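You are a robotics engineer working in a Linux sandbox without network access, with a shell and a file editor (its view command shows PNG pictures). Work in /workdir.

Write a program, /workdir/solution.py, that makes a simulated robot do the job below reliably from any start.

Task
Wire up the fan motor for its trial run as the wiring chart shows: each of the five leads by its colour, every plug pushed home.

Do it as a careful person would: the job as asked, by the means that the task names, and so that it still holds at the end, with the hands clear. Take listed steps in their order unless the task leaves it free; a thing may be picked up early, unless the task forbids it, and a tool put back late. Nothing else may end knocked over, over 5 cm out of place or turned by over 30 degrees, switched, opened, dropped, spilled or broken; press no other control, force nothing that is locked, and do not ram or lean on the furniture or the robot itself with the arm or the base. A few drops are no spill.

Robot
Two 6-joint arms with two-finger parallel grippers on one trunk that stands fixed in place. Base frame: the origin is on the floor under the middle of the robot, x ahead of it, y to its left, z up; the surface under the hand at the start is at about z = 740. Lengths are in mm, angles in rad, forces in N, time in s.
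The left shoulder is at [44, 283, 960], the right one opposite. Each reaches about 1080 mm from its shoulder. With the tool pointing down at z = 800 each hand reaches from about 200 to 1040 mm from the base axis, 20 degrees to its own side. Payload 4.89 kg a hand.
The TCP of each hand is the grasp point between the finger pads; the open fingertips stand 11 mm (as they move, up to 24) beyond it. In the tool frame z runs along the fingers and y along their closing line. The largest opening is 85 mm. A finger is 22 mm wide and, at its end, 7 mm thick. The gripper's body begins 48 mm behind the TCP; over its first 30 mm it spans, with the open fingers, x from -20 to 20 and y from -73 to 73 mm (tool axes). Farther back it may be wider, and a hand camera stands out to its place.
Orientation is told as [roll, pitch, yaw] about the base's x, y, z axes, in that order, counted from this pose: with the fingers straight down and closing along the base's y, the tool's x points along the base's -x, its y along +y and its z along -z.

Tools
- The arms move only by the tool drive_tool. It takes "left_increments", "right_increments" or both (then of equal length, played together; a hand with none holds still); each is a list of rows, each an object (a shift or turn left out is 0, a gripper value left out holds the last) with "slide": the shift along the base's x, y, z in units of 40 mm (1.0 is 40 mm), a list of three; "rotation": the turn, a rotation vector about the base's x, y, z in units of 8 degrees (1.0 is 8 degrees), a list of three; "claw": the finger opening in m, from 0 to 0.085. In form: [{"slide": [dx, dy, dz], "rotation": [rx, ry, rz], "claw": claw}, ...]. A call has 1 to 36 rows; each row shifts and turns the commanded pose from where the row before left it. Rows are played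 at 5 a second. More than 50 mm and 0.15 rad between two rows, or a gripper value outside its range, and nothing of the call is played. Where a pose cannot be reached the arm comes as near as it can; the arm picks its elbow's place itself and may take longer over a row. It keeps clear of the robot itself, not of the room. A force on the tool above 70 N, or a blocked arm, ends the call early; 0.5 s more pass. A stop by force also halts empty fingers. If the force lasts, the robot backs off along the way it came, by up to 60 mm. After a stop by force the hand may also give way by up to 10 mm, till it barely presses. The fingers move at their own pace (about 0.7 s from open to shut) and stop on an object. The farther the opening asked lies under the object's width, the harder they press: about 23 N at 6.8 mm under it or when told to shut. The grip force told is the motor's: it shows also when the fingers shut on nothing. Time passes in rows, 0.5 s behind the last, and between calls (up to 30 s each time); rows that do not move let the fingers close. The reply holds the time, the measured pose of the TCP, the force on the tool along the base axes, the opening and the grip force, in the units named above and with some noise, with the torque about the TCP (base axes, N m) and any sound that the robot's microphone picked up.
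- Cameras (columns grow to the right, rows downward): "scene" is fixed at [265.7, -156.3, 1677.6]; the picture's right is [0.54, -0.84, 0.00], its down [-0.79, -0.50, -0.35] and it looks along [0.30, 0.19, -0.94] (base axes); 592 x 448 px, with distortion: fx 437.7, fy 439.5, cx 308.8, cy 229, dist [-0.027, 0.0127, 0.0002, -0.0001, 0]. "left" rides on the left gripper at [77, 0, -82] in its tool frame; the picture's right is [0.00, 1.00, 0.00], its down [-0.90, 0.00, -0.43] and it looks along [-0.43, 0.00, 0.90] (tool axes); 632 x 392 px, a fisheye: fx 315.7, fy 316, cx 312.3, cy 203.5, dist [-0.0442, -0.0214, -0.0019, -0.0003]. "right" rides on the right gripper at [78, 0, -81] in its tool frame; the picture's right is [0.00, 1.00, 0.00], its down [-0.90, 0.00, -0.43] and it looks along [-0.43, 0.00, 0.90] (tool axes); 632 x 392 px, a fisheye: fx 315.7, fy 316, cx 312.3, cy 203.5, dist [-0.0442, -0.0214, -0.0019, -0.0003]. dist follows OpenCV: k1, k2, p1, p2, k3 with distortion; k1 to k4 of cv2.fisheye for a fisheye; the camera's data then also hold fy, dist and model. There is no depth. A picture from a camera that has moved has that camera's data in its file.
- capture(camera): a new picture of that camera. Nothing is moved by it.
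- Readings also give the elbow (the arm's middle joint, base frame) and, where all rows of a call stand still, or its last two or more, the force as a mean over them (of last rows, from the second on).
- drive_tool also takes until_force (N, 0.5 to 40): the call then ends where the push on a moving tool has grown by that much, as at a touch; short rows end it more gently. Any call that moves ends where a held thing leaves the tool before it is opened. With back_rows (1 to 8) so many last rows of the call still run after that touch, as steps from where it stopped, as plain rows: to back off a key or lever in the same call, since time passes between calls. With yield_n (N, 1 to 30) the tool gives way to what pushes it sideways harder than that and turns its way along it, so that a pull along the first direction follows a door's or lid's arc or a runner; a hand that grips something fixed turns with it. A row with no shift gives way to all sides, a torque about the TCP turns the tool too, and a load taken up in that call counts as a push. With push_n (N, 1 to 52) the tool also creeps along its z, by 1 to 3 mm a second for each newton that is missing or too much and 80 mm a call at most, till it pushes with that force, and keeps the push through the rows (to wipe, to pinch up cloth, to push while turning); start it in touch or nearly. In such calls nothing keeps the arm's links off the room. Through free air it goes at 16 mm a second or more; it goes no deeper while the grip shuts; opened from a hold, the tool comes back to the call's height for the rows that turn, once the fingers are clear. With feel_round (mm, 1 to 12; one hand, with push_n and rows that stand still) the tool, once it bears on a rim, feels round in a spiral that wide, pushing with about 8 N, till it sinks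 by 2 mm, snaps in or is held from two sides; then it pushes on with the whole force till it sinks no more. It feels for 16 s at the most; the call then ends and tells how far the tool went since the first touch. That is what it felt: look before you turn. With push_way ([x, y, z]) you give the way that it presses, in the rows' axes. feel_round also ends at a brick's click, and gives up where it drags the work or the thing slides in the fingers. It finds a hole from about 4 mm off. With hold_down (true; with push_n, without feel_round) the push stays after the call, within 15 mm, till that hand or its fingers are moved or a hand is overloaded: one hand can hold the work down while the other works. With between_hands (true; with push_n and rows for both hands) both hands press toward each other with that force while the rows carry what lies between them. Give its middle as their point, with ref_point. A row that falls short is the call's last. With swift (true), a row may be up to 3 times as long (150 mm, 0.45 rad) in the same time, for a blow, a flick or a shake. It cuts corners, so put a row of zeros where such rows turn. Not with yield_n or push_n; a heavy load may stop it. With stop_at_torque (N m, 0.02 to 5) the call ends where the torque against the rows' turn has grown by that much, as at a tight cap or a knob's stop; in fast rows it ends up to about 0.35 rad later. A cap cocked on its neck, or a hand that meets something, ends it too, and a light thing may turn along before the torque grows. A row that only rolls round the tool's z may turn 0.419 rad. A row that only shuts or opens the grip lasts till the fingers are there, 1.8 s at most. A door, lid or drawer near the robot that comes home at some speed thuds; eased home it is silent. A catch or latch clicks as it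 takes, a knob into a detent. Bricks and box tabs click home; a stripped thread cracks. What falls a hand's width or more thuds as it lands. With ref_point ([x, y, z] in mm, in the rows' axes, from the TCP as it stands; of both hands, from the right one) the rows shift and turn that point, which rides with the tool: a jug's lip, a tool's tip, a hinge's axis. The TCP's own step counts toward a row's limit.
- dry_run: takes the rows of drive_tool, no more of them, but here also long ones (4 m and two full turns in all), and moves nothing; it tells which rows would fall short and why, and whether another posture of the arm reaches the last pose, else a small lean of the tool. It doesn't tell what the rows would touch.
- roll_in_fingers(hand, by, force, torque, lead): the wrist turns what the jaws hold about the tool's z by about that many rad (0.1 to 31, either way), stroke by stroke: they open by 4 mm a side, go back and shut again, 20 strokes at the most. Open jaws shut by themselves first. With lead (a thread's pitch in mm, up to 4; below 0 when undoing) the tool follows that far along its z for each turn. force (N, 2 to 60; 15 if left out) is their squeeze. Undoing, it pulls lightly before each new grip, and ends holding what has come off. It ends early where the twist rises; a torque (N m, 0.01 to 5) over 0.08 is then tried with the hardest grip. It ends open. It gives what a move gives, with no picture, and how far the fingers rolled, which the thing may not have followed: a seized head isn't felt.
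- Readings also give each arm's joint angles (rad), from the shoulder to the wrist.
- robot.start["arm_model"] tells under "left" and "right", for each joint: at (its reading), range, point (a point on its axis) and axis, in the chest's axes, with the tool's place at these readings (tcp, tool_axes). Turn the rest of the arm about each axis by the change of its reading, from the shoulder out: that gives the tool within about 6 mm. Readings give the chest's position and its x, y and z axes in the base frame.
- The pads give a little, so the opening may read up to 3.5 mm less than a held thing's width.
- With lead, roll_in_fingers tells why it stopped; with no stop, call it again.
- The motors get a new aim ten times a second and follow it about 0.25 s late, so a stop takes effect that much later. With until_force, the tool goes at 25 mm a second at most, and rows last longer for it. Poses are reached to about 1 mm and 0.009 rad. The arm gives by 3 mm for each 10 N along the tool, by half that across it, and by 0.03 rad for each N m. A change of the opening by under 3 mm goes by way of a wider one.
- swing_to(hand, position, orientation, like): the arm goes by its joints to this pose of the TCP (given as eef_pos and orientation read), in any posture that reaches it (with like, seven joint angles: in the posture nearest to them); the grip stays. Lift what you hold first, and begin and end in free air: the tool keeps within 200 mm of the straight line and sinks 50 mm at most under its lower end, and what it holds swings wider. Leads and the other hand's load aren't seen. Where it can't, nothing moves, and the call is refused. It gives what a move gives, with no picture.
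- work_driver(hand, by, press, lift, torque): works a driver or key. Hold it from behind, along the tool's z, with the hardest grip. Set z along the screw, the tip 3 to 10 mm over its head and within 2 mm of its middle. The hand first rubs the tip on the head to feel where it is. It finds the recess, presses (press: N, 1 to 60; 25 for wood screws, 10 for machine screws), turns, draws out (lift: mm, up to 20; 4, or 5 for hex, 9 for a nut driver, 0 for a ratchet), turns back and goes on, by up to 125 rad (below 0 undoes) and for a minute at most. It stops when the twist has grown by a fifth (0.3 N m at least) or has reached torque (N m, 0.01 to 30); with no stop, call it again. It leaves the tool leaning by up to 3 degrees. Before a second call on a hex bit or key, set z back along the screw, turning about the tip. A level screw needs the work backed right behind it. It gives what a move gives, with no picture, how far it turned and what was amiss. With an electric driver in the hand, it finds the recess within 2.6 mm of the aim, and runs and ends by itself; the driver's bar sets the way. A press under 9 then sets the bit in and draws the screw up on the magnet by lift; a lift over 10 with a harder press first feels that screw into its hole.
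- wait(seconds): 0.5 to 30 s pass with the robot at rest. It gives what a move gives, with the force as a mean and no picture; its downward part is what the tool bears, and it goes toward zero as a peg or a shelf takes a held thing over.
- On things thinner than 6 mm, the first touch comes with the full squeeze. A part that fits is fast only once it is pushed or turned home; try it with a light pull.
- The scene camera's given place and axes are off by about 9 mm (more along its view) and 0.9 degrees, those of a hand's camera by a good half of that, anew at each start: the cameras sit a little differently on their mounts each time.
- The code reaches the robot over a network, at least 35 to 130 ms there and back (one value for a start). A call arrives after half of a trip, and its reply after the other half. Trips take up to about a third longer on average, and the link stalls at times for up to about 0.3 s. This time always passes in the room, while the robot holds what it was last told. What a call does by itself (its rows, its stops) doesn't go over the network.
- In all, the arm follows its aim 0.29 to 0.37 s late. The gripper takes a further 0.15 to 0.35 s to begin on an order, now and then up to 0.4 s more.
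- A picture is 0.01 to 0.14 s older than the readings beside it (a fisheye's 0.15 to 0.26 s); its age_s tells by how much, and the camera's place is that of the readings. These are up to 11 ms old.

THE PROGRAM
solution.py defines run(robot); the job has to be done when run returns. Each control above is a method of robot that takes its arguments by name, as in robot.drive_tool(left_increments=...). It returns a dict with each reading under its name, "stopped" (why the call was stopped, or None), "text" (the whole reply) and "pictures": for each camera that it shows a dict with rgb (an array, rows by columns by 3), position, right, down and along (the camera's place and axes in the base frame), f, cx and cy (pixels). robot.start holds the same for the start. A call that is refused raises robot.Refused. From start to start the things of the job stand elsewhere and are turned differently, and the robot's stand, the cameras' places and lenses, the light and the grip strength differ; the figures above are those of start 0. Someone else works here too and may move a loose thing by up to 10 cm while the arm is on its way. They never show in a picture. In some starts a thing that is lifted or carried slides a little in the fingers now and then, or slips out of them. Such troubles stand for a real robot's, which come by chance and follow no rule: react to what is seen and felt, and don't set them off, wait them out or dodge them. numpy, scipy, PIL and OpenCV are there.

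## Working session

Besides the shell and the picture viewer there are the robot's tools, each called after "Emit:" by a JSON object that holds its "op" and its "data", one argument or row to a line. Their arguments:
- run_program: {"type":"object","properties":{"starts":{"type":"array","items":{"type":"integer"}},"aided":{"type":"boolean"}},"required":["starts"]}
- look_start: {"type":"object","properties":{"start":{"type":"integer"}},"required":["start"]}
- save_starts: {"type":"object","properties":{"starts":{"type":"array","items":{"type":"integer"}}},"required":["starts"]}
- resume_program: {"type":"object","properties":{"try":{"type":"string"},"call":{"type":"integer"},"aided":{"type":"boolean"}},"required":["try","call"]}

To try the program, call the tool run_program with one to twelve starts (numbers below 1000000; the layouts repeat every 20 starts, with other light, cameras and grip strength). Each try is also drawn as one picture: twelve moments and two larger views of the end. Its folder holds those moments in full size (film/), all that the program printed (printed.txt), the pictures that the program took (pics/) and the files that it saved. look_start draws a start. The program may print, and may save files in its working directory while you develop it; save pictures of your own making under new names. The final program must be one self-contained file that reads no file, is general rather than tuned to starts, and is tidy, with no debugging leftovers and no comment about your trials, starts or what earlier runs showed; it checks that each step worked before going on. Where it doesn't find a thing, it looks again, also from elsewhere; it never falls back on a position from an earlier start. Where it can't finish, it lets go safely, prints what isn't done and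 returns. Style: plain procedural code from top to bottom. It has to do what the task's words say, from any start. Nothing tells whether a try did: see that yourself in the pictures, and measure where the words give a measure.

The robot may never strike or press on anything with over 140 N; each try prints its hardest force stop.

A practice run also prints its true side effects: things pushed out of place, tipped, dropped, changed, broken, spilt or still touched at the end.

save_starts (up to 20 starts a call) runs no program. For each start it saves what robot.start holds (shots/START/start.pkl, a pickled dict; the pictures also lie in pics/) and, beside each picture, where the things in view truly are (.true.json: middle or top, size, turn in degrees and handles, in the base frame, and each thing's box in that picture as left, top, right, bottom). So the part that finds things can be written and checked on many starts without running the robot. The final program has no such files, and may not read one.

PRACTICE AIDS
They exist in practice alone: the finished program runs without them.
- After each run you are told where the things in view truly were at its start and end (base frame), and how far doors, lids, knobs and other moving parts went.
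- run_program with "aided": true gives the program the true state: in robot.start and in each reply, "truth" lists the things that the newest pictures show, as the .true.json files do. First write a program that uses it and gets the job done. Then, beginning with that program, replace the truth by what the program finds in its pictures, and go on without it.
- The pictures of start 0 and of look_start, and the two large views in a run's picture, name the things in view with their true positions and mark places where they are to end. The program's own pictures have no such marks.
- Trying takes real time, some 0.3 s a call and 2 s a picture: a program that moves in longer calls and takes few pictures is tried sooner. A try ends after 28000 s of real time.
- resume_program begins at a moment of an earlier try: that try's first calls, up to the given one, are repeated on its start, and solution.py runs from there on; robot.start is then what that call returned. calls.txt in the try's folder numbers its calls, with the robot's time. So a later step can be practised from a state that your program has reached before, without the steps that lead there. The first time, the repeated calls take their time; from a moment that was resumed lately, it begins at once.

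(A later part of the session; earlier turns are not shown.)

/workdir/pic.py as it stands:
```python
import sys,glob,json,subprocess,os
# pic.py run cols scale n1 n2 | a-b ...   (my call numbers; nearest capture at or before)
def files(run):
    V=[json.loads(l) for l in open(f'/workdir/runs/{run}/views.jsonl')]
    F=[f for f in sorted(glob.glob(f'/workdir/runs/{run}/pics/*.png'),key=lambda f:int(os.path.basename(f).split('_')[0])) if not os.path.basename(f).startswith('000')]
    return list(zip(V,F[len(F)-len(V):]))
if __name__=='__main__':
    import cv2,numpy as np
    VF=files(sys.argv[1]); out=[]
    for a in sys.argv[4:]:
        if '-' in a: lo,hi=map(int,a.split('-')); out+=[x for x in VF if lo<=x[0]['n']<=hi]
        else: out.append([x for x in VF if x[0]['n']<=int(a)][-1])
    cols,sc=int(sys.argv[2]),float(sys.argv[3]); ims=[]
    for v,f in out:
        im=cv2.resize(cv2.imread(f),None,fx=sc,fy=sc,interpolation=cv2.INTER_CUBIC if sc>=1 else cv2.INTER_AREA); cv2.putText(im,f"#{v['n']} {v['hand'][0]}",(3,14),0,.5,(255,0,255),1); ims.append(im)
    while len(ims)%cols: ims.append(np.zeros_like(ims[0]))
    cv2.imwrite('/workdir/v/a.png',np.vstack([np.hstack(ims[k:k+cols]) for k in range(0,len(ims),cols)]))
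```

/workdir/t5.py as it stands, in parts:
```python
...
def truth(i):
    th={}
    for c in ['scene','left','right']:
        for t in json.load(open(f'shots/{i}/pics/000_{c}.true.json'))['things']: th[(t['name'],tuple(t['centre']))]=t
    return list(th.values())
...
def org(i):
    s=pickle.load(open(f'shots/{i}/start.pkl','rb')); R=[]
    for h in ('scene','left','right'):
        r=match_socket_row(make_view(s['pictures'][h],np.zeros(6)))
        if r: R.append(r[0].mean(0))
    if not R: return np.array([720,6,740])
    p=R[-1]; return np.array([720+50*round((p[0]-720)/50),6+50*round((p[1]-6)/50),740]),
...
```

View /workdir/v/a.png

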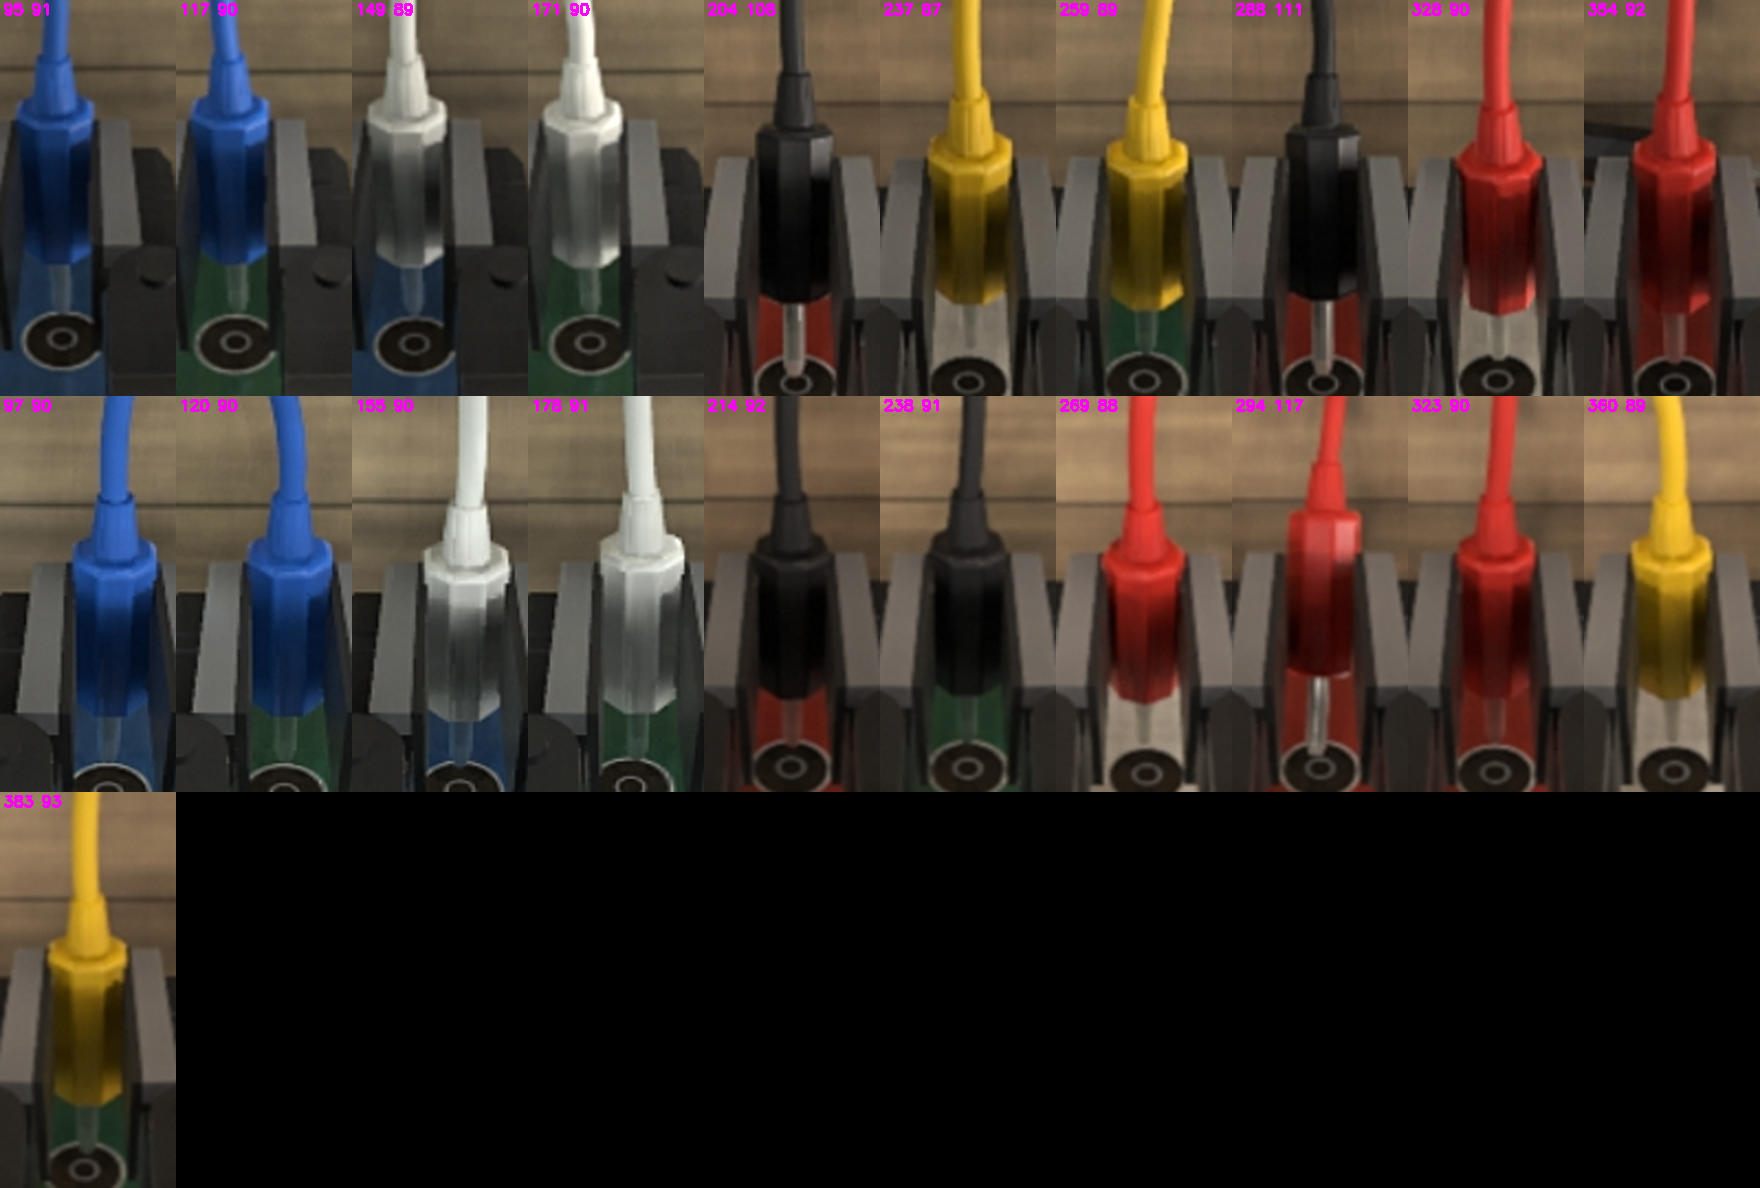

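```bash
cd /workdir && f() { awk -v a=$2 -v b=$3 '{ if (match($0,/#[0-9]+/)) n=substr($0,RSTART+1,RLENGTH-1)+0; if (n>=a && n<=b) print }' runs/$1/log.txt | sed 's/  */ /g' | cut -c1-${4:-190}; }; f 007_start0 188 207; echo; f 007_start0 272 296; echo; f 007_start4 278 300
```

```text
 > take left <black [-118.8 281.2] 7d s0.91 r30/30> 0.11 #189 t=327.1
 . #190 l4 p=[-108.2 282. 115. ] yaw=0.12 F=[-0.1, -0.2, 0.8] w=24.6 
 = find_plugs [<black [-117.3 281.4] 7d s0.90 r30/30> <black [-111. 226.6] 9d s0.89 r30/30>]
 . #193 l4 p=[-120.5 280.7 42.3] yaw=0.12 F=[-0.1, 0.0, 0.2] w=24.6 
 . #194 l2 p=[-118.7 281.9 42.1] yaw=0.12 F=[0.4, 1.8, -0.7] w=24.6 
 . #195 l6 p=[-119.4 280.9 25. ] yaw=0.12 F=[-0.4, -0.9, 0.5] w=24.6 {'until_force': 7} 
 . #196 l3 p=[-118.7 281. 25.3] yaw=0.12 F=[0.5, 0.7, 0.8] w=12.7 
 > hang_and_lay [-415 -52.00] [-62 88.00] 0.00 #196 t=337.9
 . #197 l18 p=[-118.5 281.2 451.2] yaw=0.12 F=[-0.8, -0.3, 0.0] w=12.7 
 . #198 l14 p=[-344.7 -24.4 450.2] yaw=0.38 F=[-0.5, 0.0, -0.4] w=12.7 
 . #199 l5 p=[-344.6 -24.3 450.2] yaw=0.38 F=[0.4, 0.0, -1.4] w=12.7 
 . #200 l25 p=[-62. 88.5 105.2] yaw=-0.00 F=[0.4, 0.4, 0.1] w=12.7 
 > insert 3 #200 t=353.4
 . #201 l4 p=[-44.9 89. 61.4] yaw=-0.00 F=[-0.2, 1.2, 0.2] w=12.7 
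 . #202 l2 p=[-45.2 87.6 60.4] yaw=-0.00 F=[0.1, 0.1, 0.5] w=12.7 
 T held [ 4.1 0. -19.7] -90.0 108
 = find_shoulder -2.50
 . #205 l10 p=[-31.6 87. 59.6] yaw=0.00 F=[-0.7, 0.2, -0.5] w=12.7 {'until_force': 13} stopped in row 9 (left hand): the force on the tool changed by as much as was asked; the commanded pose
 . #206 l3 p=[-26.6 87.9 53.2] yaw=-0.00 F=[-7.4, -0.2, 1.7] w=12.7 {'push_n': 14, 'feel_round': 8} ['the left tool went since the first touch: [4.6, 1.0, -6.7]']
 !! MISHAP the black plug did not find supply NEUT #206
> let_go #206 t=377.0
 . #207 l6 p=[-54.7 88.4 114. ] yaw=-0.00 F=[-0.5, 0.4, -0.8] w=12.7 
 > put_down [601.2 287.3 765.6 0. 0. 0.1] #207 t=378.9

> wire black #272 t=490.0
 > look_down left -176.83 173.44 290 #272 t=490.0
 . #273 l8 p=[-118.2 172.7 194.5] yaw=-0.00 F=[-0.2, 0.1, 0.0] w=84.9 
 = find_plugs [<black [-238.9 62.9] -82d s0.93 r30/30> <black [-114.1 283.4] 5d s0.88 r30/30>]
 = choose_plug <black [-238.9 62.9] -82d s0.93 r30/30>
 > take left <black [-238.9 62.9] -82d s0.93 r30/30> -1.44 #275 t=494.4
 . #276 l12 p=[-237.4 53.7 116.1] yaw=-1.43 F=[-0.3, 0.8, 0.1] w=24.5 
 = find_plugs [<black [-239.1 63.1] -82d s0.98 r30/30>]
 . #279 l4 p=[-238.5 64.8 42.4] yaw=-1.44 F=[0.2, -0.5, 0.7] w=24.5 
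 . #280 l6 p=[-240. 65. 24.9] yaw=-1.44 F=[0.5, 0.1, -0.1] w=24.5 {'until_force': 7} 
 . #281 l3 p=[-240. 65. 24.8] yaw=-1.44 F=[0.5, -0.4, -0.1] w=12.9 
 > hang_and_lay [-415 -52.00] [-62 88.00] 0.00 #281 t=504.8
 . #282 l18 p=[-239.7 65.1 450. ] yaw=-1.44 F=[-0.3, 0.2, 0.0] w=12.9 
 . #283 l14 p=[-345.6 -24.9 450.4] yaw=0.38 F=[0.0, 0.6, -0.1] w=12.9 
 . #284 l5 p=[-345.5 -24.8 450.4] yaw=0.38 F=[-0.4, 0.3, 0.0] w=12.9 
 . #285 l26 p=[-62.1 88.7 105.4] yaw=0.01 F=[-0.6, 0.0, -0.4] w=12.6 
 > insert 3 #285 t=520.4
 . #286 l4 p=[-44.8 87.7 60. ] yaw=-0.00 F=[-0.6, 0.5, 0.3] w=12.6 
 T held [ 5.8 -0.1 -22.4] -90.0 111
 = find_shoulder -2.75
 . #289 l10 p=[-31.6 87.3 59.5] yaw=-0.00 F=[-1.3, 0.8, 0.1] w=12.6 {'until_force': 13} stopped in row 9 (left hand): the force on the tool changed by as much as was asked; the commanded pos
 . #290 l3 p=[-20.8 90.2 54.6] yaw=-0.01 F=[-8.6, -2.1, 2.1] w=12.6 {'push_n': 14, 'feel_round': 8} ['the left tool went since the first touch: [10.6, 3.0, -5.1]']
 > press_home left [705.8 94.4 800.6 0. 0. 0. ] #290 t=542.8
 . #291 l4 p=[-14.9 91.2 54.3] yaw=-0.00 F=[-17.0, 0.2, 2.7] w=12.6 
 . #292 l2 p=[-14.8 91.2 54.2] yaw=0.00 F=[-25.7, 1.4, 4.9] w=12.6 
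 . #293 l3 p=[-15. 91.4 55.5] yaw=-0.01 F=[-4.0, -0.7, 3.5] w=12.6 
 . #294 l3 p=[-14.7 91.9 55.6] yaw=-0.01 F=[0.0, 0.4, -0.8] w=24.0 
 > check_plug left black 3 #294 t=549.0
 . #295 l4 p=[-19.8 87.6 123.4] yaw=0.00 F=[0.9, -0.4, 0.7] w=24.0 
 = find_shoulder None

 . #278 l8 p=[-284.8 153.2 192.3] yaw=0.00 F=[0.1, -0.6, -1.0] w=84.8 
 = find_plugs [<red [-329.3 149.8] -144d s0.98 r30/30>]
 = choose_plug <red [-329.3 149.8] -144d s0.98 r30/30>
 > take left <red [-329.3 149.8] -144d s0.98 r30/30> -2.51 #280 t=471.8
 . #281 l20 p=[-339.3 142.1 115.4] yaw=-2.51 F=[0.2, -0.1, 0.3] w=23.9 
 = find_plugs [<red [-329.8 150.3] -144d s0.99 r30/30>]
 . #284 l4 p=[-328. 153.6 41.4] yaw=-2.51 F=[0.0, -0.2, 0.5] w=23.9 
 . #285 l2 p=[-328.1 151.3 42.4] yaw=-2.51 F=[-0.1, 0.5, 0.8] w=23.9 
 . #286 l6 p=[-328.1 150.1 26.4] yaw=-2.51 F=[0.1, -0.1, 0.5] w=23.9 {'until_force': 7} 
 . #287 l3 p=[-328. 150. 26.3] yaw=-2.51 F=[-0.4, 0.5, 0.2] w=13.3 
 > swing_round 0 [659.3 146.3 845.3 0. 0. 0. ] #287 t=485.2
 . #288 l23 p=[-61.3 141. 105. ] yaw=0.01 F=[0.0, -0.3, 0.0] w=13.7 
 > insert 2 #288 t=490.6
 . #289 l4 p=[-44.4 140.1 63.1] yaw=0.00 F=[-0.4, 0.8, -0.1] w=13.7 
 . #290 l2 p=[-44.5 139.1 61.3] yaw=0.00 F=[-0.5, 0.2, 0.2] w=13.7 
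 . #291 l2 p=[-44.4 140.7 62.5] yaw=0.00 F=[0.2, 0.7, -0.3] w=13.7 
 . #292 l2 p=[-45.3 139.8 61.2] yaw=0.00 F=[0.3, 0.3, 0.0] w=13.7 
 T held [ 4.9 -0.1 -23.5] -87.0 117
 = find_shoulder -4.75
 !! MISHAP the red plug has shifted in the fingers #294
> let_go #294 t=496.5
 . #295 l6 p=[-76.6 139.6 120.3] yaw=0.00 F=[-0.1, 0.1, 0.4] w=13.7 
 > put_down [391.3 155.6 766.6 -0. -0. -2.5] #295 t=498.7
 . #296 l21 p=[-327.9 147.4 47.7] yaw=-2.51 F=[0.1, -0.1, -0.6] w=13.7 
 . #297 l6 p=[-327.6 147.6 35.4] yaw=-2.51 F=[-0.3, 0.2, -0.3] w=13.3 {'until_force': 7} stopped in row 6 (left hand): the force on the tool changed by as much as was asked; the commanded po
 . #298 l3 p=[-327.5 147.5 35.7] yaw=-2.51 F=[-0.7, 0.3, -1.1] w=24.1 
 . #299 l3 p=[-327.5 147.5 35.7] yaw=-2.51 F=[0.5, 0.4, 0.5] w=24.1 
 . #300 l5 p=[-327.5 149.7 114.9] yaw=-2.51 F=[0.0, -0.2, -0.1] w=24.1 
> scan #300 t=510.2
 > look_down left -125 140 345 #300 t=510.2
```

```bash
cd /workdir && tail -1 runs/007_start1/log.txt | cut -c1-100; grep -c feel_round runs/007_start*/log.txt; grep -c "heard: snap" runs/007_start*/log.txt; sed -n 28,36p runs/007_start1/calls.txt | cut -c1-420; grep -h "heard" runs/007_start*/log.txt | grep -o "heard[^']*" | sort | uniq -c; grep -h -o "stopped in row [0-9]* ([a-z]* hand): .\{0,70\}" runs/007_start*/log.txt | cut -d: -f2 | sort | uniq -c
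```

```text
origin [770.2  56.3 739.7] 0.0013654450766047667 {'left': array([ 1.2, -1.4, -0.6, -0.4,  0.4,  0.2]
runs/007_start0/log.txt:2
runs/007_start1/log.txt:1
runs/007_start2/log.txt:0
runs/007_start3/log.txt:0
runs/007_start4/log.txt:0
runs/007_start5/log.txt:0
runs/007_start0/log.txt:8
runs/007_start1/log.txt:10
runs/007_start2/log.txt:10
runs/007_start3/log.txt:10
runs/007_start4/log.txt:10
runs/007_start5/log.txt:10
28 40.4 s drive_tool
29 40.5 s capture
30 43.6 s drive_tool
31 44.6 s drive_tool
32 45.5 s drive_tool
33 46.5 s drive_tool
34 47.5 s drive_tool
35 49.7 s drive_tool
36 50.9 s drive_tool
     58 heard: snap
      1  it sank and bears again, or is held from two sides; the commanded pose
      7  the force on the tool changed by as much as was asked; the commanded p
      2  the force on the tool passed its limit at 70 N (the readings are from 
      3  the force on the tool passed its limit at 71 N (the readings are from 
      2  the force on the tool passed its limit at 72 N (the readings are from 
      1  the force on the tool passed its limit at 75 N (the readings are from 
      1  the force on the tool passed its limit at 77 N (the readings are from 
      2  the force on the tool passed its limit at 78 N (the readings are from 
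      1  the force on the tool passed its limit at 88 N (the readings are from 
      1  the held thing left the tool; the commanded pose is now the measured o
```

```bash
cd /workdir && f() { awk -v a=$2 -v b=$3 '{ if (match($0,/#[0-9]+/)) n=substr($0,RSTART+1,RLENGTH-1)+0; if (n>=a && n<=b) print }' runs/$1/log.txt | sed 's/  */ /g' | cut -c1-${4:-190}; }; f 007_start0 366 404 250;  f 007_start2 95 106 200
```

```text
 . #366 l3 p=[-66. 160.4 255. ] yaw=-0.00 F=[0.2, 0.3, 0.4] w=85.2 
 = find_plugs [<black [-39.2 121.8] 90d s0.60 r0/0>]
 = choose_plug <black [-38.8 123.3] 86d s0.76 r0/0>
 > take left <black [-38.8 123.3] 86d s0.76 r0/0> 1.50 #368 t=659.1
 . #369 l12 p=[-38.5 134.3 114.8] yaw=1.51 F=[-0.4, 0.0, 0.7] w=23.9 
 = find_plugs [<black [-39.8 131.7] 90d s0.81 r30/10>]
 . #372 l3 p=[-33.1 129.3 64.2] yaw=1.57 F=[7.3, 3.2, 37.9] w=23.4 
 . #373 l2 p=[-34. 129.6 64.1] yaw=1.57 F=[-4.7, 0.2, 5.8] w=29.1 stopped in row 2 (left hand): the force on the tool passed its limit at 72 N (the readings are from after the ['stops so far: 1, the hardest at 72 N']
 . #374 l2 p=[-30.5 129.3 64.9] yaw=1.57 F=[10.7, 1.8, 38.1] w=24.3 ['stops so far: 1, the hardest at 72 N']
 . #375 l2 p=[-35.1 128.9 62.8] yaw=1.58 F=[6.4, -0.2, 31.8] w=20.8 stopped in row 2 (left hand): the force on the tool passed its limit at 75 N (the readings are from after the ['stops so far: 2, the hardest at 75 N']
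 !! MISHAP the left hand met something #375
> let_go #375 t=671.1
 . #376 l3 p=[-30.6 129.3 65.9] yaw=1.58 F=[-0.6, 0.9, 3.7] w=26.7 ['stops so far: 2, the hardest at 75 N']
 . #377 l4 p=[-31. 129.1 114.2] yaw=1.58 F=[-0.2, 0.2, 0.1] w=24.1 ['stops so far: 2, the hardest at 75 N']
= choose_step [black False]
> wire black #377 t=674.4
 > look_down left -100 126.57 290 #377 t=674.4
 . #378 l13 p=[-40.9 126.2 194.1] yaw=0.00 F=[-0.1, 0.2, -0.3] w=85.3 ['stops so far: 2, the hardest at 75 N']
 . #379 l1 p=[-40.9 126.3 194.1] yaw=0.00 F=[0.1, 0.4, -0.3] w=85.3 ['stops so far: 2, the hardest at 75 N']
 = find_plugs [<black [-39.5 122.9] 88d s0.72 r0/0>]
 > look_down left -125 160 350 #380 t=678.7
 . #381 l3 p=[-66. 160.5 254.1] yaw=0.00 F=[0.4, 0.1, -0.1] w=85.3 ['stops so far: 2, the hardest at 75 N']
 . #382 l1 p=[-66.1 160.4 254.1] yaw=0.00 F=[0.2, -0.8, -0.3] w=85.3 ['stops so far: 2, the hardest at 75 N']
 = find_plugs [<black [-38.6 121.7] 85d s0.55 r0/0>]
 = choose_plug <black [-39.5 122.9] 88d s0.72 r0/0>
 > take left <black [-39.5 122.9] 88d s0.72 r0/0> 1.53 #383 t=681.5
 . #384 l13 p=[-39.1 133.1 114.7] yaw=1.52 F=[-0.2, 0.7, -0.4] w=23.8 ['stops so far: 2, the hardest at 75 N']
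 . #385 l1 p=[-39.1 133.1 114.9] yaw=1.52 F=[0.7, 0.4, 0.9] w=23.8 ['stops so far: 2, the hardest at 75 N']
 = find_plugs [<black [-40.3 131.7] 90d s0.81 r30/10>]
 . #387 l3 p=[-33.6 129.9 63.9] yaw=1.58 F=[8.5, 0.9, 35.8] w=24.1 ['stops so far: 2, the hardest at 75 N']
 . #388 l2 p=[-37.7 129.6 62.2] yaw=1.58 F=[-9.1, 1.3, 23.0] w=22.4 stopped in row 2 (left hand): the force on the tool passed its limit at 71 N (the readings are from after the ['stops so far: 3, the hardest at 75 N']
 !! MISHAP the left hand met something #388
> let_go #388 t=690.2
 . #389 l3 p=[-33.4 130. 65.1] yaw=1.58 F=[1.3, -0.2, 5.7] w=27.6 ['stops so far: 3, the hardest at 75 N']
 . #390 l4 p=[-34.4 130. 112.5] yaw=1.58 F=[0.5, 0.1, -1.2] w=24.3 ['stops so far: 3, the hardest at 75 N']
= choose_step [black False]
> wire black #390 t=694.0
 > look_down left -100 126.57 290 #390 t=694.0
 . #391 l13 p=[-41.2 126.2 193.6] yaw=0.00 F=[-0.3, -0.9, -1.0] w=85.2 ['stops so far: 3, the hardest at 75 N']
 . #392 l1 p=[-41.2 126.2 193.5] yaw=0.00 F=[-0.1, 0.8, 0.3] w=85.2 ['stops so far: 3, the hardest at 75 N']
 = find_plugs [<black [-39.3 122.9] 86d s0.76 r0/0>]
 > look_down left -125 160 350 #393 t=698.4
 . #394 l3 p=[-65. 160.5 253.8] yaw=0.00 F=[0.3, -0.5, -0.1] w=85.2 ['stops so far: 3, the hardest at 75 N']
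 . #395 l1 p=[-65.1 160.5 253.9] yaw=0.00 F=[-1.2, -0.1, -0.3] w=85.2 ['stops so far: 3, the hardest at 75 N']
 = find_plugs [<black [-39.9 117.9] 81d s0.61 r0/0>]
 = choose_plug <black [-39.3 122.9] 86d s0.76 r0/0>
 > take left <black [-39.3 122.9] 86d s0.76 r0/0> 1.50 #396 t=701.2
 . #397 l12 p=[-39.2 133.2 115.4] yaw=1.50 F=[0.1, 0.6, -0.8] w=24.3 ['stops so far: 3, the hardest at 75 N']
 . #398 l1 p=[-39.2 133.2 115.6] yaw=1.50 F=[0.0, 0.1, -0.2] w=24.3 ['stops so far: 3, the hardest at 75 N']
 = find_plugs [<black [-39.9 132.9] 90d s0.78 r30/4> <black [-39.9 120.3] 90d s0.67 r30/30>]
 . #400 l4 p=[-39.3 118.7 58.9] yaw=1.57 F=[-1.3, -0.3, 1.4] w=24.3 stopped in row 4 (left hand): the force on the tool passed its limit at 70 N (the readings are from after the ['stops so far: 4, the hardest at 75 N']
 . #401 l2 p=[-38.3 118.6 57.3] yaw=1.57 F=[-7.3, 4.4, 30.0] w=23.9 ['stops so far: 4, the hardest at 75 N']
 . #402 l2 p=[-37.8 118.5 57. ] yaw=1.58 F=[-13.5, 9.2, 58.7] w=23.5 ['stops so far: 4, the hardest at 75 N']
 . #403 l2 p=[-38.2 118. 55.7] yaw=1.58 F=[-9.8, 1.2, 6.1] w=25.3 stopped in row 2 (left hand): the force on the tool passed its limit at 88 N (the readings are from after the ['stops so far: 5, the hardest at 88 N']
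 . #404 l2 p=[-36.5 118.4 58.2] yaw=1.57 F=[-14.5, 4.9, 34.5] w=21.6 ['stops so far: 5, the hardest at 88 N']
 !! MISHAP the left hand did not get to its place #404
> let_go #404 t=713.0
 . #95 r2 p=[ -45.1 -211.2 59.3] yaw=0.01 F=[-1.3, 0.3, -1.0] w=13.2 
 . #96 r2 p=[ -44.3 -211.7 60.4] yaw=-0.00 F=[-0.2, -0.8, 0.9] w=13.2 
 T held [ 6.1 0. -19.3] -90.0 90
 = find_shoulder 0.25
 . #99 r9 p=[ -24.2 -212.7 60. ] yaw=-0.00 F=[-2.0, -1.0, 0.8] w=13.2 {'until_force': 13} 
 > press_home right [ 703. -205.3 800.9 0. 0. 0. ] #99 t=180.3
 . #100 r5 p=[ -16.9 -212.7 60.6] yaw=-0.00 F=[-16.3, -1.7, 5.3] w=13.2 ['heard: snap']
 . #101 r2 p=[ -16.8 -212.6 60.7] yaw=-0.00 F=[-23.1, -2.5, 5.5] w=13.2 
 . #102 r3 p=[ -17. -212.7 60.4] yaw=-0.00 F=[-5.4, -1.0, 3.9] w=13.2 
 . #103 r3 p=[ -17.1 -212.8 60.3] yaw=-0.00 F=[-0.4, 0.4, 0.0] w=23.8 
 > check_plug right blue 8 #103 t=187.0
 . #104 r4 p=[ -19.4 -210.4 123.2] yaw=-0.00 F=[-0.4, 0.0, 0.5] w=23.8 
 = find_shoulder 0.00
 > look_down right -345.28 -99.65 290 #106 t=189.5
```

```bash
cd /workdir && grep -n -B6 -A8 "held thing left" runs/007_start*/log.txt | sed 's/  */ /g' | cut -c1-220; cat t5.py | head -30
```

```text
runs/007_start0/log.txt-530- . #430 l1 p=[-40. 133.9 114.9] yaw=1.57 F=[-0.5, -0.2, 0.2] w=24.4 ['stops so far: 7, the hardest at 88 N']
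runs/007_start0/log.txt-531- = find_plugs [<black [-40.2 132.7] 91d s0.77 r30/4>]
runs/007_start0/log.txt-532- . #432 l3 p=[-33.8 130.9 63.8] yaw=1.59 F=[7.1, 1.2, 36.6] w=23.6 ['stops so far: 7, the hardest at 88 N']
runs/007_start0/log.txt-533- . #433 l2 p=[-34.1 131.1 64.9] yaw=1.60 F=[-3.8, 0.7, 7.0] w=25.6 stopped in row 2 (left hand): the force on the tool passed its limit at 72 N (the readings are from after the ['stops so far:
runs/007_start0/log.txt-534- . #434 l2 p=[-32.3 131. 64.9] yaw=1.59 F=[7.1, 4.4, 41.2] w=23.9 ['stops so far: 8, the hardest at 88 N']
runs/007_start0/log.txt-535- . #435 l2 p=[-32.6 130.9 64.7] yaw=1.59 F=[1.2, 1.0, 8.0] w=18.5 stopped in row 2 (left hand): the force on the tool passed its limit at 78 N (the readings are from after the ['stops so far: 
runs/007_start0/log.txt:536: . #436 l2 p=[-31.9 131. 65.4] yaw=1.60 F=[0.1, -0.2, 5.5] w=21.7 stopped in row 2 (left hand): the held thing left the tool; the commanded pose is now the measured one ['stops so far: 9, the 
runs/007_start0/log.txt-537- !! MISHAP the left hand did not get to its place #436
runs/007_start0/log.txt-538-> let_go #436 t=761.0
runs/007_start0/log.txt-539- . #437 l3 p=[-31.1 131. 67.5] yaw=1.60 F=[0.7, -0.3, 5.7] w=26.0 ['stops so far: 9, the hardest at 88 N']
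runs/007_start0/log.txt-540- . #438 l4 p=[-32.3 130.3 111.7] yaw=1.60 F=[-0.2, -0.1, -0.8] w=23.8 ['stops so far: 9, the hardest at 88 N']
runs/007_start0/log.txt-541-= choose_step [black False]
runs/007_start0/log.txt-542-> wire black #438 t=764.3
runs/007_start0/log.txt-543- > look_down left -100 126.57 290 #438 t=764.3
runs/007_start0/log.txt-544- . #439 l13 p=[-40. 127. 195.2] yaw=0.00 F=[0.7, 0.3, -0.7] w=85.3 ['stops so far: 9, the hardest at 88 N']
exec(open('ev.py').read().split("if __name__")[0])
def truth(i):
    th={}
    for c in ['scene','left','right']:
        for t in json.load(open(f'shots/{i}/pics/000_{c}.true.json'))['things']: th[(t['name'],tuple(t['centre']))]=t
    return list(th.values())
import pickle
def org(i):
    s=pickle.load(open(f'shots/{i}/start.pkl','rb')); R=[]
    for h in ('scene','left','right'):
        r=match_socket_row(make_view(s['pictures'][h],np.zeros(6)))
        if r: R.append(r[0].mean(0))
    if not R: return np.array([720,6,740])
    p=R[-1]; return np.array([720+50*round((p[0]-720)/50),6+50*round((p[1]-6)/50),740]),
for i in range(20):
    T=truth(i); o=np.ravel(org(i))
    job=SimpleNamespace(plugged=set(),aside={},mishaps=dict.fromkeys(WIRING,0),last_seen={c:[np.array(t['centre'])-o for t in T if t['name']==c+' plug'] for c in WIRING})
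    out=[]; t0=time.time(); ys={c:[int(p[1]) for p in job.last_seen[c]] for c in ('black','red','white','yellow','blue')}
    while (leads:=[c for c in WIRING if empty_sockets(job,c)]):
        c,a=choose_step(job,leads); cov=[round(float(cover(p,finished_leads(job))),1) for p in job.last_seen[c]]
        if a: job.aside['left' if 'left' not in job.aside else 'right']=c; job.last_seen[c]=[np.array([-300,245,0])]; out.append(c.upper())
        else: job.plugged|=set(WIRING[c]); job.aside={h:o for h,o in job.aside.items() if o!=c}; out.append(c)
        if max(cov)>0: out[-1]+=str(cov)
    print(i,o[:2],*out,list(ys.values()),round(time.time()-t0,1))
```

```bash
cd /workdir && cat > t6.py <<'E'
exec(open('t5.py').read().split("for i in range(20)")[0])
W=[]
for i in range(20):
    T=truth(i); o=np.ravel(org(i))
    for t in T:
        if t['name'].endswith(' plug'):
            a=np.radians(t['yaw']+90); p=np.array(t['centre'])-o; x=p[0]-6*np.cos(a)
            W.append((round(-x-65*abs(np.sin(a))-22*abs(np.cos(a))),i,t['name'],round(x),round(np.degrees(a))))
print(sorted(W)[:12]); print(max(abs(w[4]) for w in W), min(w[3] for w in W))
E
python3 t6.py
```

```text
[(-55, 14, 'black plug', 33, 0), (-55, 14, 'black plug', 33, 0), (-35, 15, 'blue plug', -8, -20), (-34, 15, 'red plug', -17, 30), (-33, 15, 'yellow plug', -13, -23), (-27, 14, 'white plug', -6, -10), (-24, 15, 'white plug', -17, -18), (-20, 14, 'red plug', -5, -3), (-18, 14, 'red plug', -7, -3), (-18, 14, 'white plug', -15, -10), (-16, 15, 'blue plug', -27, -20), (-12, 14, 'yellow plug', -17, -6)]
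37 -201
```

```bash
cd /workdir && cat >> t6.py <<'E'
print([min(w[0] for w in W if w[1]==i) for i in range(20)])
for i in (14,15): print([(t['name'],t['centre']) for t in truth(i) if 'plug' not in t['name'] and 'lead' not in t['name']][:4], org(i))
E
python3 t6.py | tail -3; tail -1 runs/006_start14/log.txt | cut -c1-60
```

```text
[25, 13, 20, 28, 46, 50, 43, 10, 22, -3, 47, 29, 3, 13, -55, -35, 15, 40, -9, 14]
[('wound stator', [650.0, -395.0, 811.0])] [720   6 740]
[('wound stator', [600.0, -545.0, 811.0])] [720   6 740]
origin [820.1  55.6 739.3] 0.0014541947531110612 {'left': ar
```

```bash
cd /workdir && cat > t6.py <<'E'
exec(open('t5.py').read().split("for i in range(20)")[0])
W=[]
for i in range(20):
    T=truth(i); st=[t for t in T if 'stator' in t['name']]
    o=np.array(st[0]['centre'])+[170,451,-71] if st else np.ravel(org(i))
    for t in T:
        if t['name'].endswith(' plug'):
            a=np.radians(t['yaw']+90); p=np.array(t['centre'])-o; x=p[0]-6*np.cos(a)
            W.append((round(-x-65*abs(np.sin(a))-22*abs(np.cos(a))),i,t['name'],round(x),round(np.degrees(a)),bool(st)))
print(sorted(set(W))[:8]); print([min(w[0] for w in W if w[1]==i) for i in range(20)])
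E
python3 t6.py
```

```text
[(-9, 18, 'white plug', -26, -12, False), (-3, 9, 'blue plug', -46, 27, False), (3, 12, 'black plug', -54, 30, False), (3, 18, 'white plug', -38, -12, False), (5, 18, 'blue plug', -46, -18, False), (10, 7, 'blue plug', -60, -28, True), (13, 1, 'white plug', -64, 30, False), (13, 13, 'black plug', -49, -13, True)]
[25, 13, 20, 28, 46, 50, 43, 10, 22, -3, 47, 29, 3, 13, 45, 15, 15, 40, -9, 14]
```

```bash
cd /workdir && tail -62 runs/007_start0/log.txt | sed 's/  */ /g; s/\[.stops so far.*//' | grep -v " l1 \| r1 " | cut -c1-150 | head -50; for s in 1 2 3 4 5; do tail -40 runs/007_start$s/log.txt | grep "= find_shoulder" | awk '{printf "%s ", $3}'; echo; done
```

```text
 = find_shoulder -0.50
> check_plug right white 7 #493 t=833.1
 . #494 r3 p=[ -20.6 -139.4 125.6] yaw=0.01 F=[-0.2, -0.6, 0.0] w=23.8 
 = find_shoulder -0.75
> check_plug right blue 6 #496 t=835.7
 . #497 r3 p=[-20.1 -89. 125.6] yaw=-0.00 F=[0.3, 0.3, -1.0] w=23.8 
 = find_shoulder 0.00
> check_plug left yellow 4 #499 t=838.2
 . #500 r14 p=[-268.9 -425.6 308.6] yaw=-0.00 F=[-0.1, 0.2, 0.1] w=23.8 
 . #501 l13 p=[-21.6 15.1 124.8] yaw=-0.01 F=[-0.4, -0.3, 0.4] w=24.1 
 = find_shoulder -0.75
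> check_plug left red 2 #503 t=846.2
 . #504 l4 p=[-18.6 140.6 125.7] yaw=0.00 F=[0.3, -0.1, -0.1] w=24.1 
 = find_shoulder -0.25
> check_plug left yellow 1 #506 t=848.9
 . #507 l3 p=[-20.1 212. 125.1] yaw=0.00 F=[0.6, 0.3, 0.2] w=24.1 
 = find_shoulder -0.25
> check_plug left red 0 #509 t=851.4
 . #510 l3 p=[-20.7 263.9 125. ] yaw=0.00 F=[0.4, 0.3, -0.3] w=24.1 
 = find_shoulder -0.25
> check_plug left red 0 #512 t=853.9
 . #513 l2 p=[-19.8 264.3 125.1] yaw=0.00 F=[0.3, 0.3, 1.0] w=24.1 
 = find_shoulder -0.25
> check_plug left yellow 1 #515 t=856.2
 . #516 l3 p=[-19.6 212.1 124.8] yaw=0.00 F=[0.9, -0.1, 0.3] w=24.1 
 = find_shoulder -0.25
> check_plug left red 2 #518 t=858.7
 . #519 l3 p=[-20. 139.9 123.9] yaw=0.00 F=[-0.4, 0.0, 0.1] w=24.1 
 = find_shoulder -0.50
> check_plug left yellow 4 #521 t=861.1
 . #522 l4 p=[-20.4 15.4 126.1] yaw=0.01 F=[-0.6, 0.8, -0.2] w=24.1 
 = find_shoulder 0.00
> check_plug right blue 6 #524 t=863.9
 . #525 l15 p=[-269.8 412.7 309.2] yaw=-0.00 F=[0.3, -0.4, -0.2] w=24.1 
 . #526 r12 p=[-21.5 -87.3 125.1] yaw=0.01 F=[-0.5, -0.9, 0.7] w=23.8 
 = find_shoulder -0.50
> check_plug right white 7 #528 t=872.0
 . #529 r3 p=[ -20.5 -139.4 124.9] yaw=-0.00 F=[-0.6, -0.8, 0.1] w=23.8 
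 = find_shoulder -0.75
> check_plug right blue 8 #531 t=874.6
 . #532 r3 p=[ -18.8 -212.5 124.7] yaw=-0.00 F=[-0.4, -0.5, 0.8] w=23.8 
 = find_shoulder -0.50
> check_plug right white 9 #534 t=877.1
 . #535 r3 p=[ -19.9 -264.3 125.3] yaw=-0.00 F=[-0.9, -0.9, 0.1] w=23.8 
 = find_shoulder -0.50
. #538 r11 p=[-269.1 -426.3 309.9] yaw=0.01 F=[0.7, 0.6, 0.5] w=23.8 
origin [720.1 6.4 740.3] 0.0006093356458077559 {'left': array([ 0.3, 2.3, 6.1, -0.7, 0.3, -0.4]), 'right': array([ 5.6, 7.1, 0.3, 1.1, -0.5, -0.6])}
-0.50 -1.00 -0.75 -0.75 -0.25 0.00 -0.25 0.25 -0.25 -0.25 0.00 
-0.25 0.00 0.00 -0.25 0.00 -0.25 1.25 0.00 -0.25 0.25 -0.25 
-0.50 -0.25 -0.25 -0.75 -0.25 -0.25 0.75 0.00 -0.50 -0.50 -0.50 
-1.00 -0.25 -0.25 -0.25 -1.00 -0.75 0.50 0.00 -0.50 0.00 -0.25 
-0.25 0.25 0.25 0.00 -0.50 -0.25 0.75 0.00 -0.50 -0.50 -0.75 
```

```bash
cd /workdir && grep -B5 -A16 "= find_shoulder -3.25" runs/007_start0/log.txt | sed 's/  */ /g; s/\[.stops so far.*//' | cut -c1-150; n=$(grep -B3 "= find_shoulder -3.25" runs/007_start0/log.txt | grep -o "#[0-9]*" | tail -1 | tr -d '#'); python3 pic.py 007_start0 2 1.2 $((n+2))-$((n+14)); python3 - <<E
import json
for l in open('/workdir/runs/007_start0/views.jsonl'):
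    v=json.loads(l)
    if $n<v['n']<$n+16: print(v['n'],[(t['name'],t['centre'],t['tilt']) for t in v['truth'] if 'plug' in t['name'] and t['centre'][2]>770 and abs(t['centre'][1]-v['reading'][v['hand']+'_eef_pos'][1])<20])
E
```

```text
 . #459 l1 p=[-20.3 211.6 125. ] yaw=0.00 F=[0.5, 0.4, 0.0] w=23.6 
 = find_shoulder -0.50
> check_plug left red 2 #460 t=796.2
 . #461 l3 p=[-19.4 139.6 124.9] yaw=0.00 F=[0.4, 0.1, -0.3] w=23.6 
 . #462 l1 p=[-19.3 139.8 125. ] yaw=0.00 F=[0.6, -0.3, 0.2] w=23.6 
 = find_shoulder -3.25
 . #464 l7 p=[-20.6 140.2 59.6] yaw=-0.01 F=[-0.5, 0.4, -0.6] w=23.6 
 . #465 l3 p=[-20.7 140.2 59.6] yaw=-0.01 F=[-0.2, 0.6, 0.0] w=12.6 
 > press_home left [703. 146.4 799.8 0. 0. 0. ] #465 t=802.8
 . #466 l4 p=[-18.1 139.7 60. ] yaw=-0.01 F=[-20.2, 2.4, 4.0] w=12.6 
 . #467 l3 p=[-18.3 139.8 59.7] yaw=-0.01 F=[-0.3, 0.1, 0.3] w=12.6 
 . #468 l3 p=[-18.3 139.8 59.7] yaw=-0.01 F=[-0.7, -0.5, 0.9] w=24.1 
 . #469 l4 p=[-19.9 140.2 125.5] yaw=0.00 F=[0.8, -0.3, -0.6] w=24.1 
 . #470 l1 p=[-19.9 140.2 125.3] yaw=0.00 F=[-0.4, -0.7, 1.2] w=24.1 
 = find_shoulder -0.75
> check_plug left yellow 4 #471 t=810.0
 . #472 l4 p=[-19.8 15.4 125.9] yaw=0.00 F=[0.0, 0.7, 0.4] w=24.1 
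 . #473 l1 p=[-19.6 15.8 126. ] yaw=0.00 F=[1.2, 0.5, -0.2] w=24.1 
 = find_shoulder -0.75
> check_plug right blue 6 #474 t=812.7
 . #475 l15 p=[-269.8 413.7 308.4] yaw=0.00 F=[-0.5, -0.3, 0.0] w=24.1 
 . #476 r12 p=[-22.4 -89. 126.1] yaw=0.00 F=[0.1, -0.4, 0.1] w=23.8 
463 [('red plug', [707.0, 146.0, 782.0], 91)]
471 [('red plug', [709.0, 146.0, 782.0], 91)]
474 [('yellow plug', [709.0, 22.0, 782.0], 90)]
```

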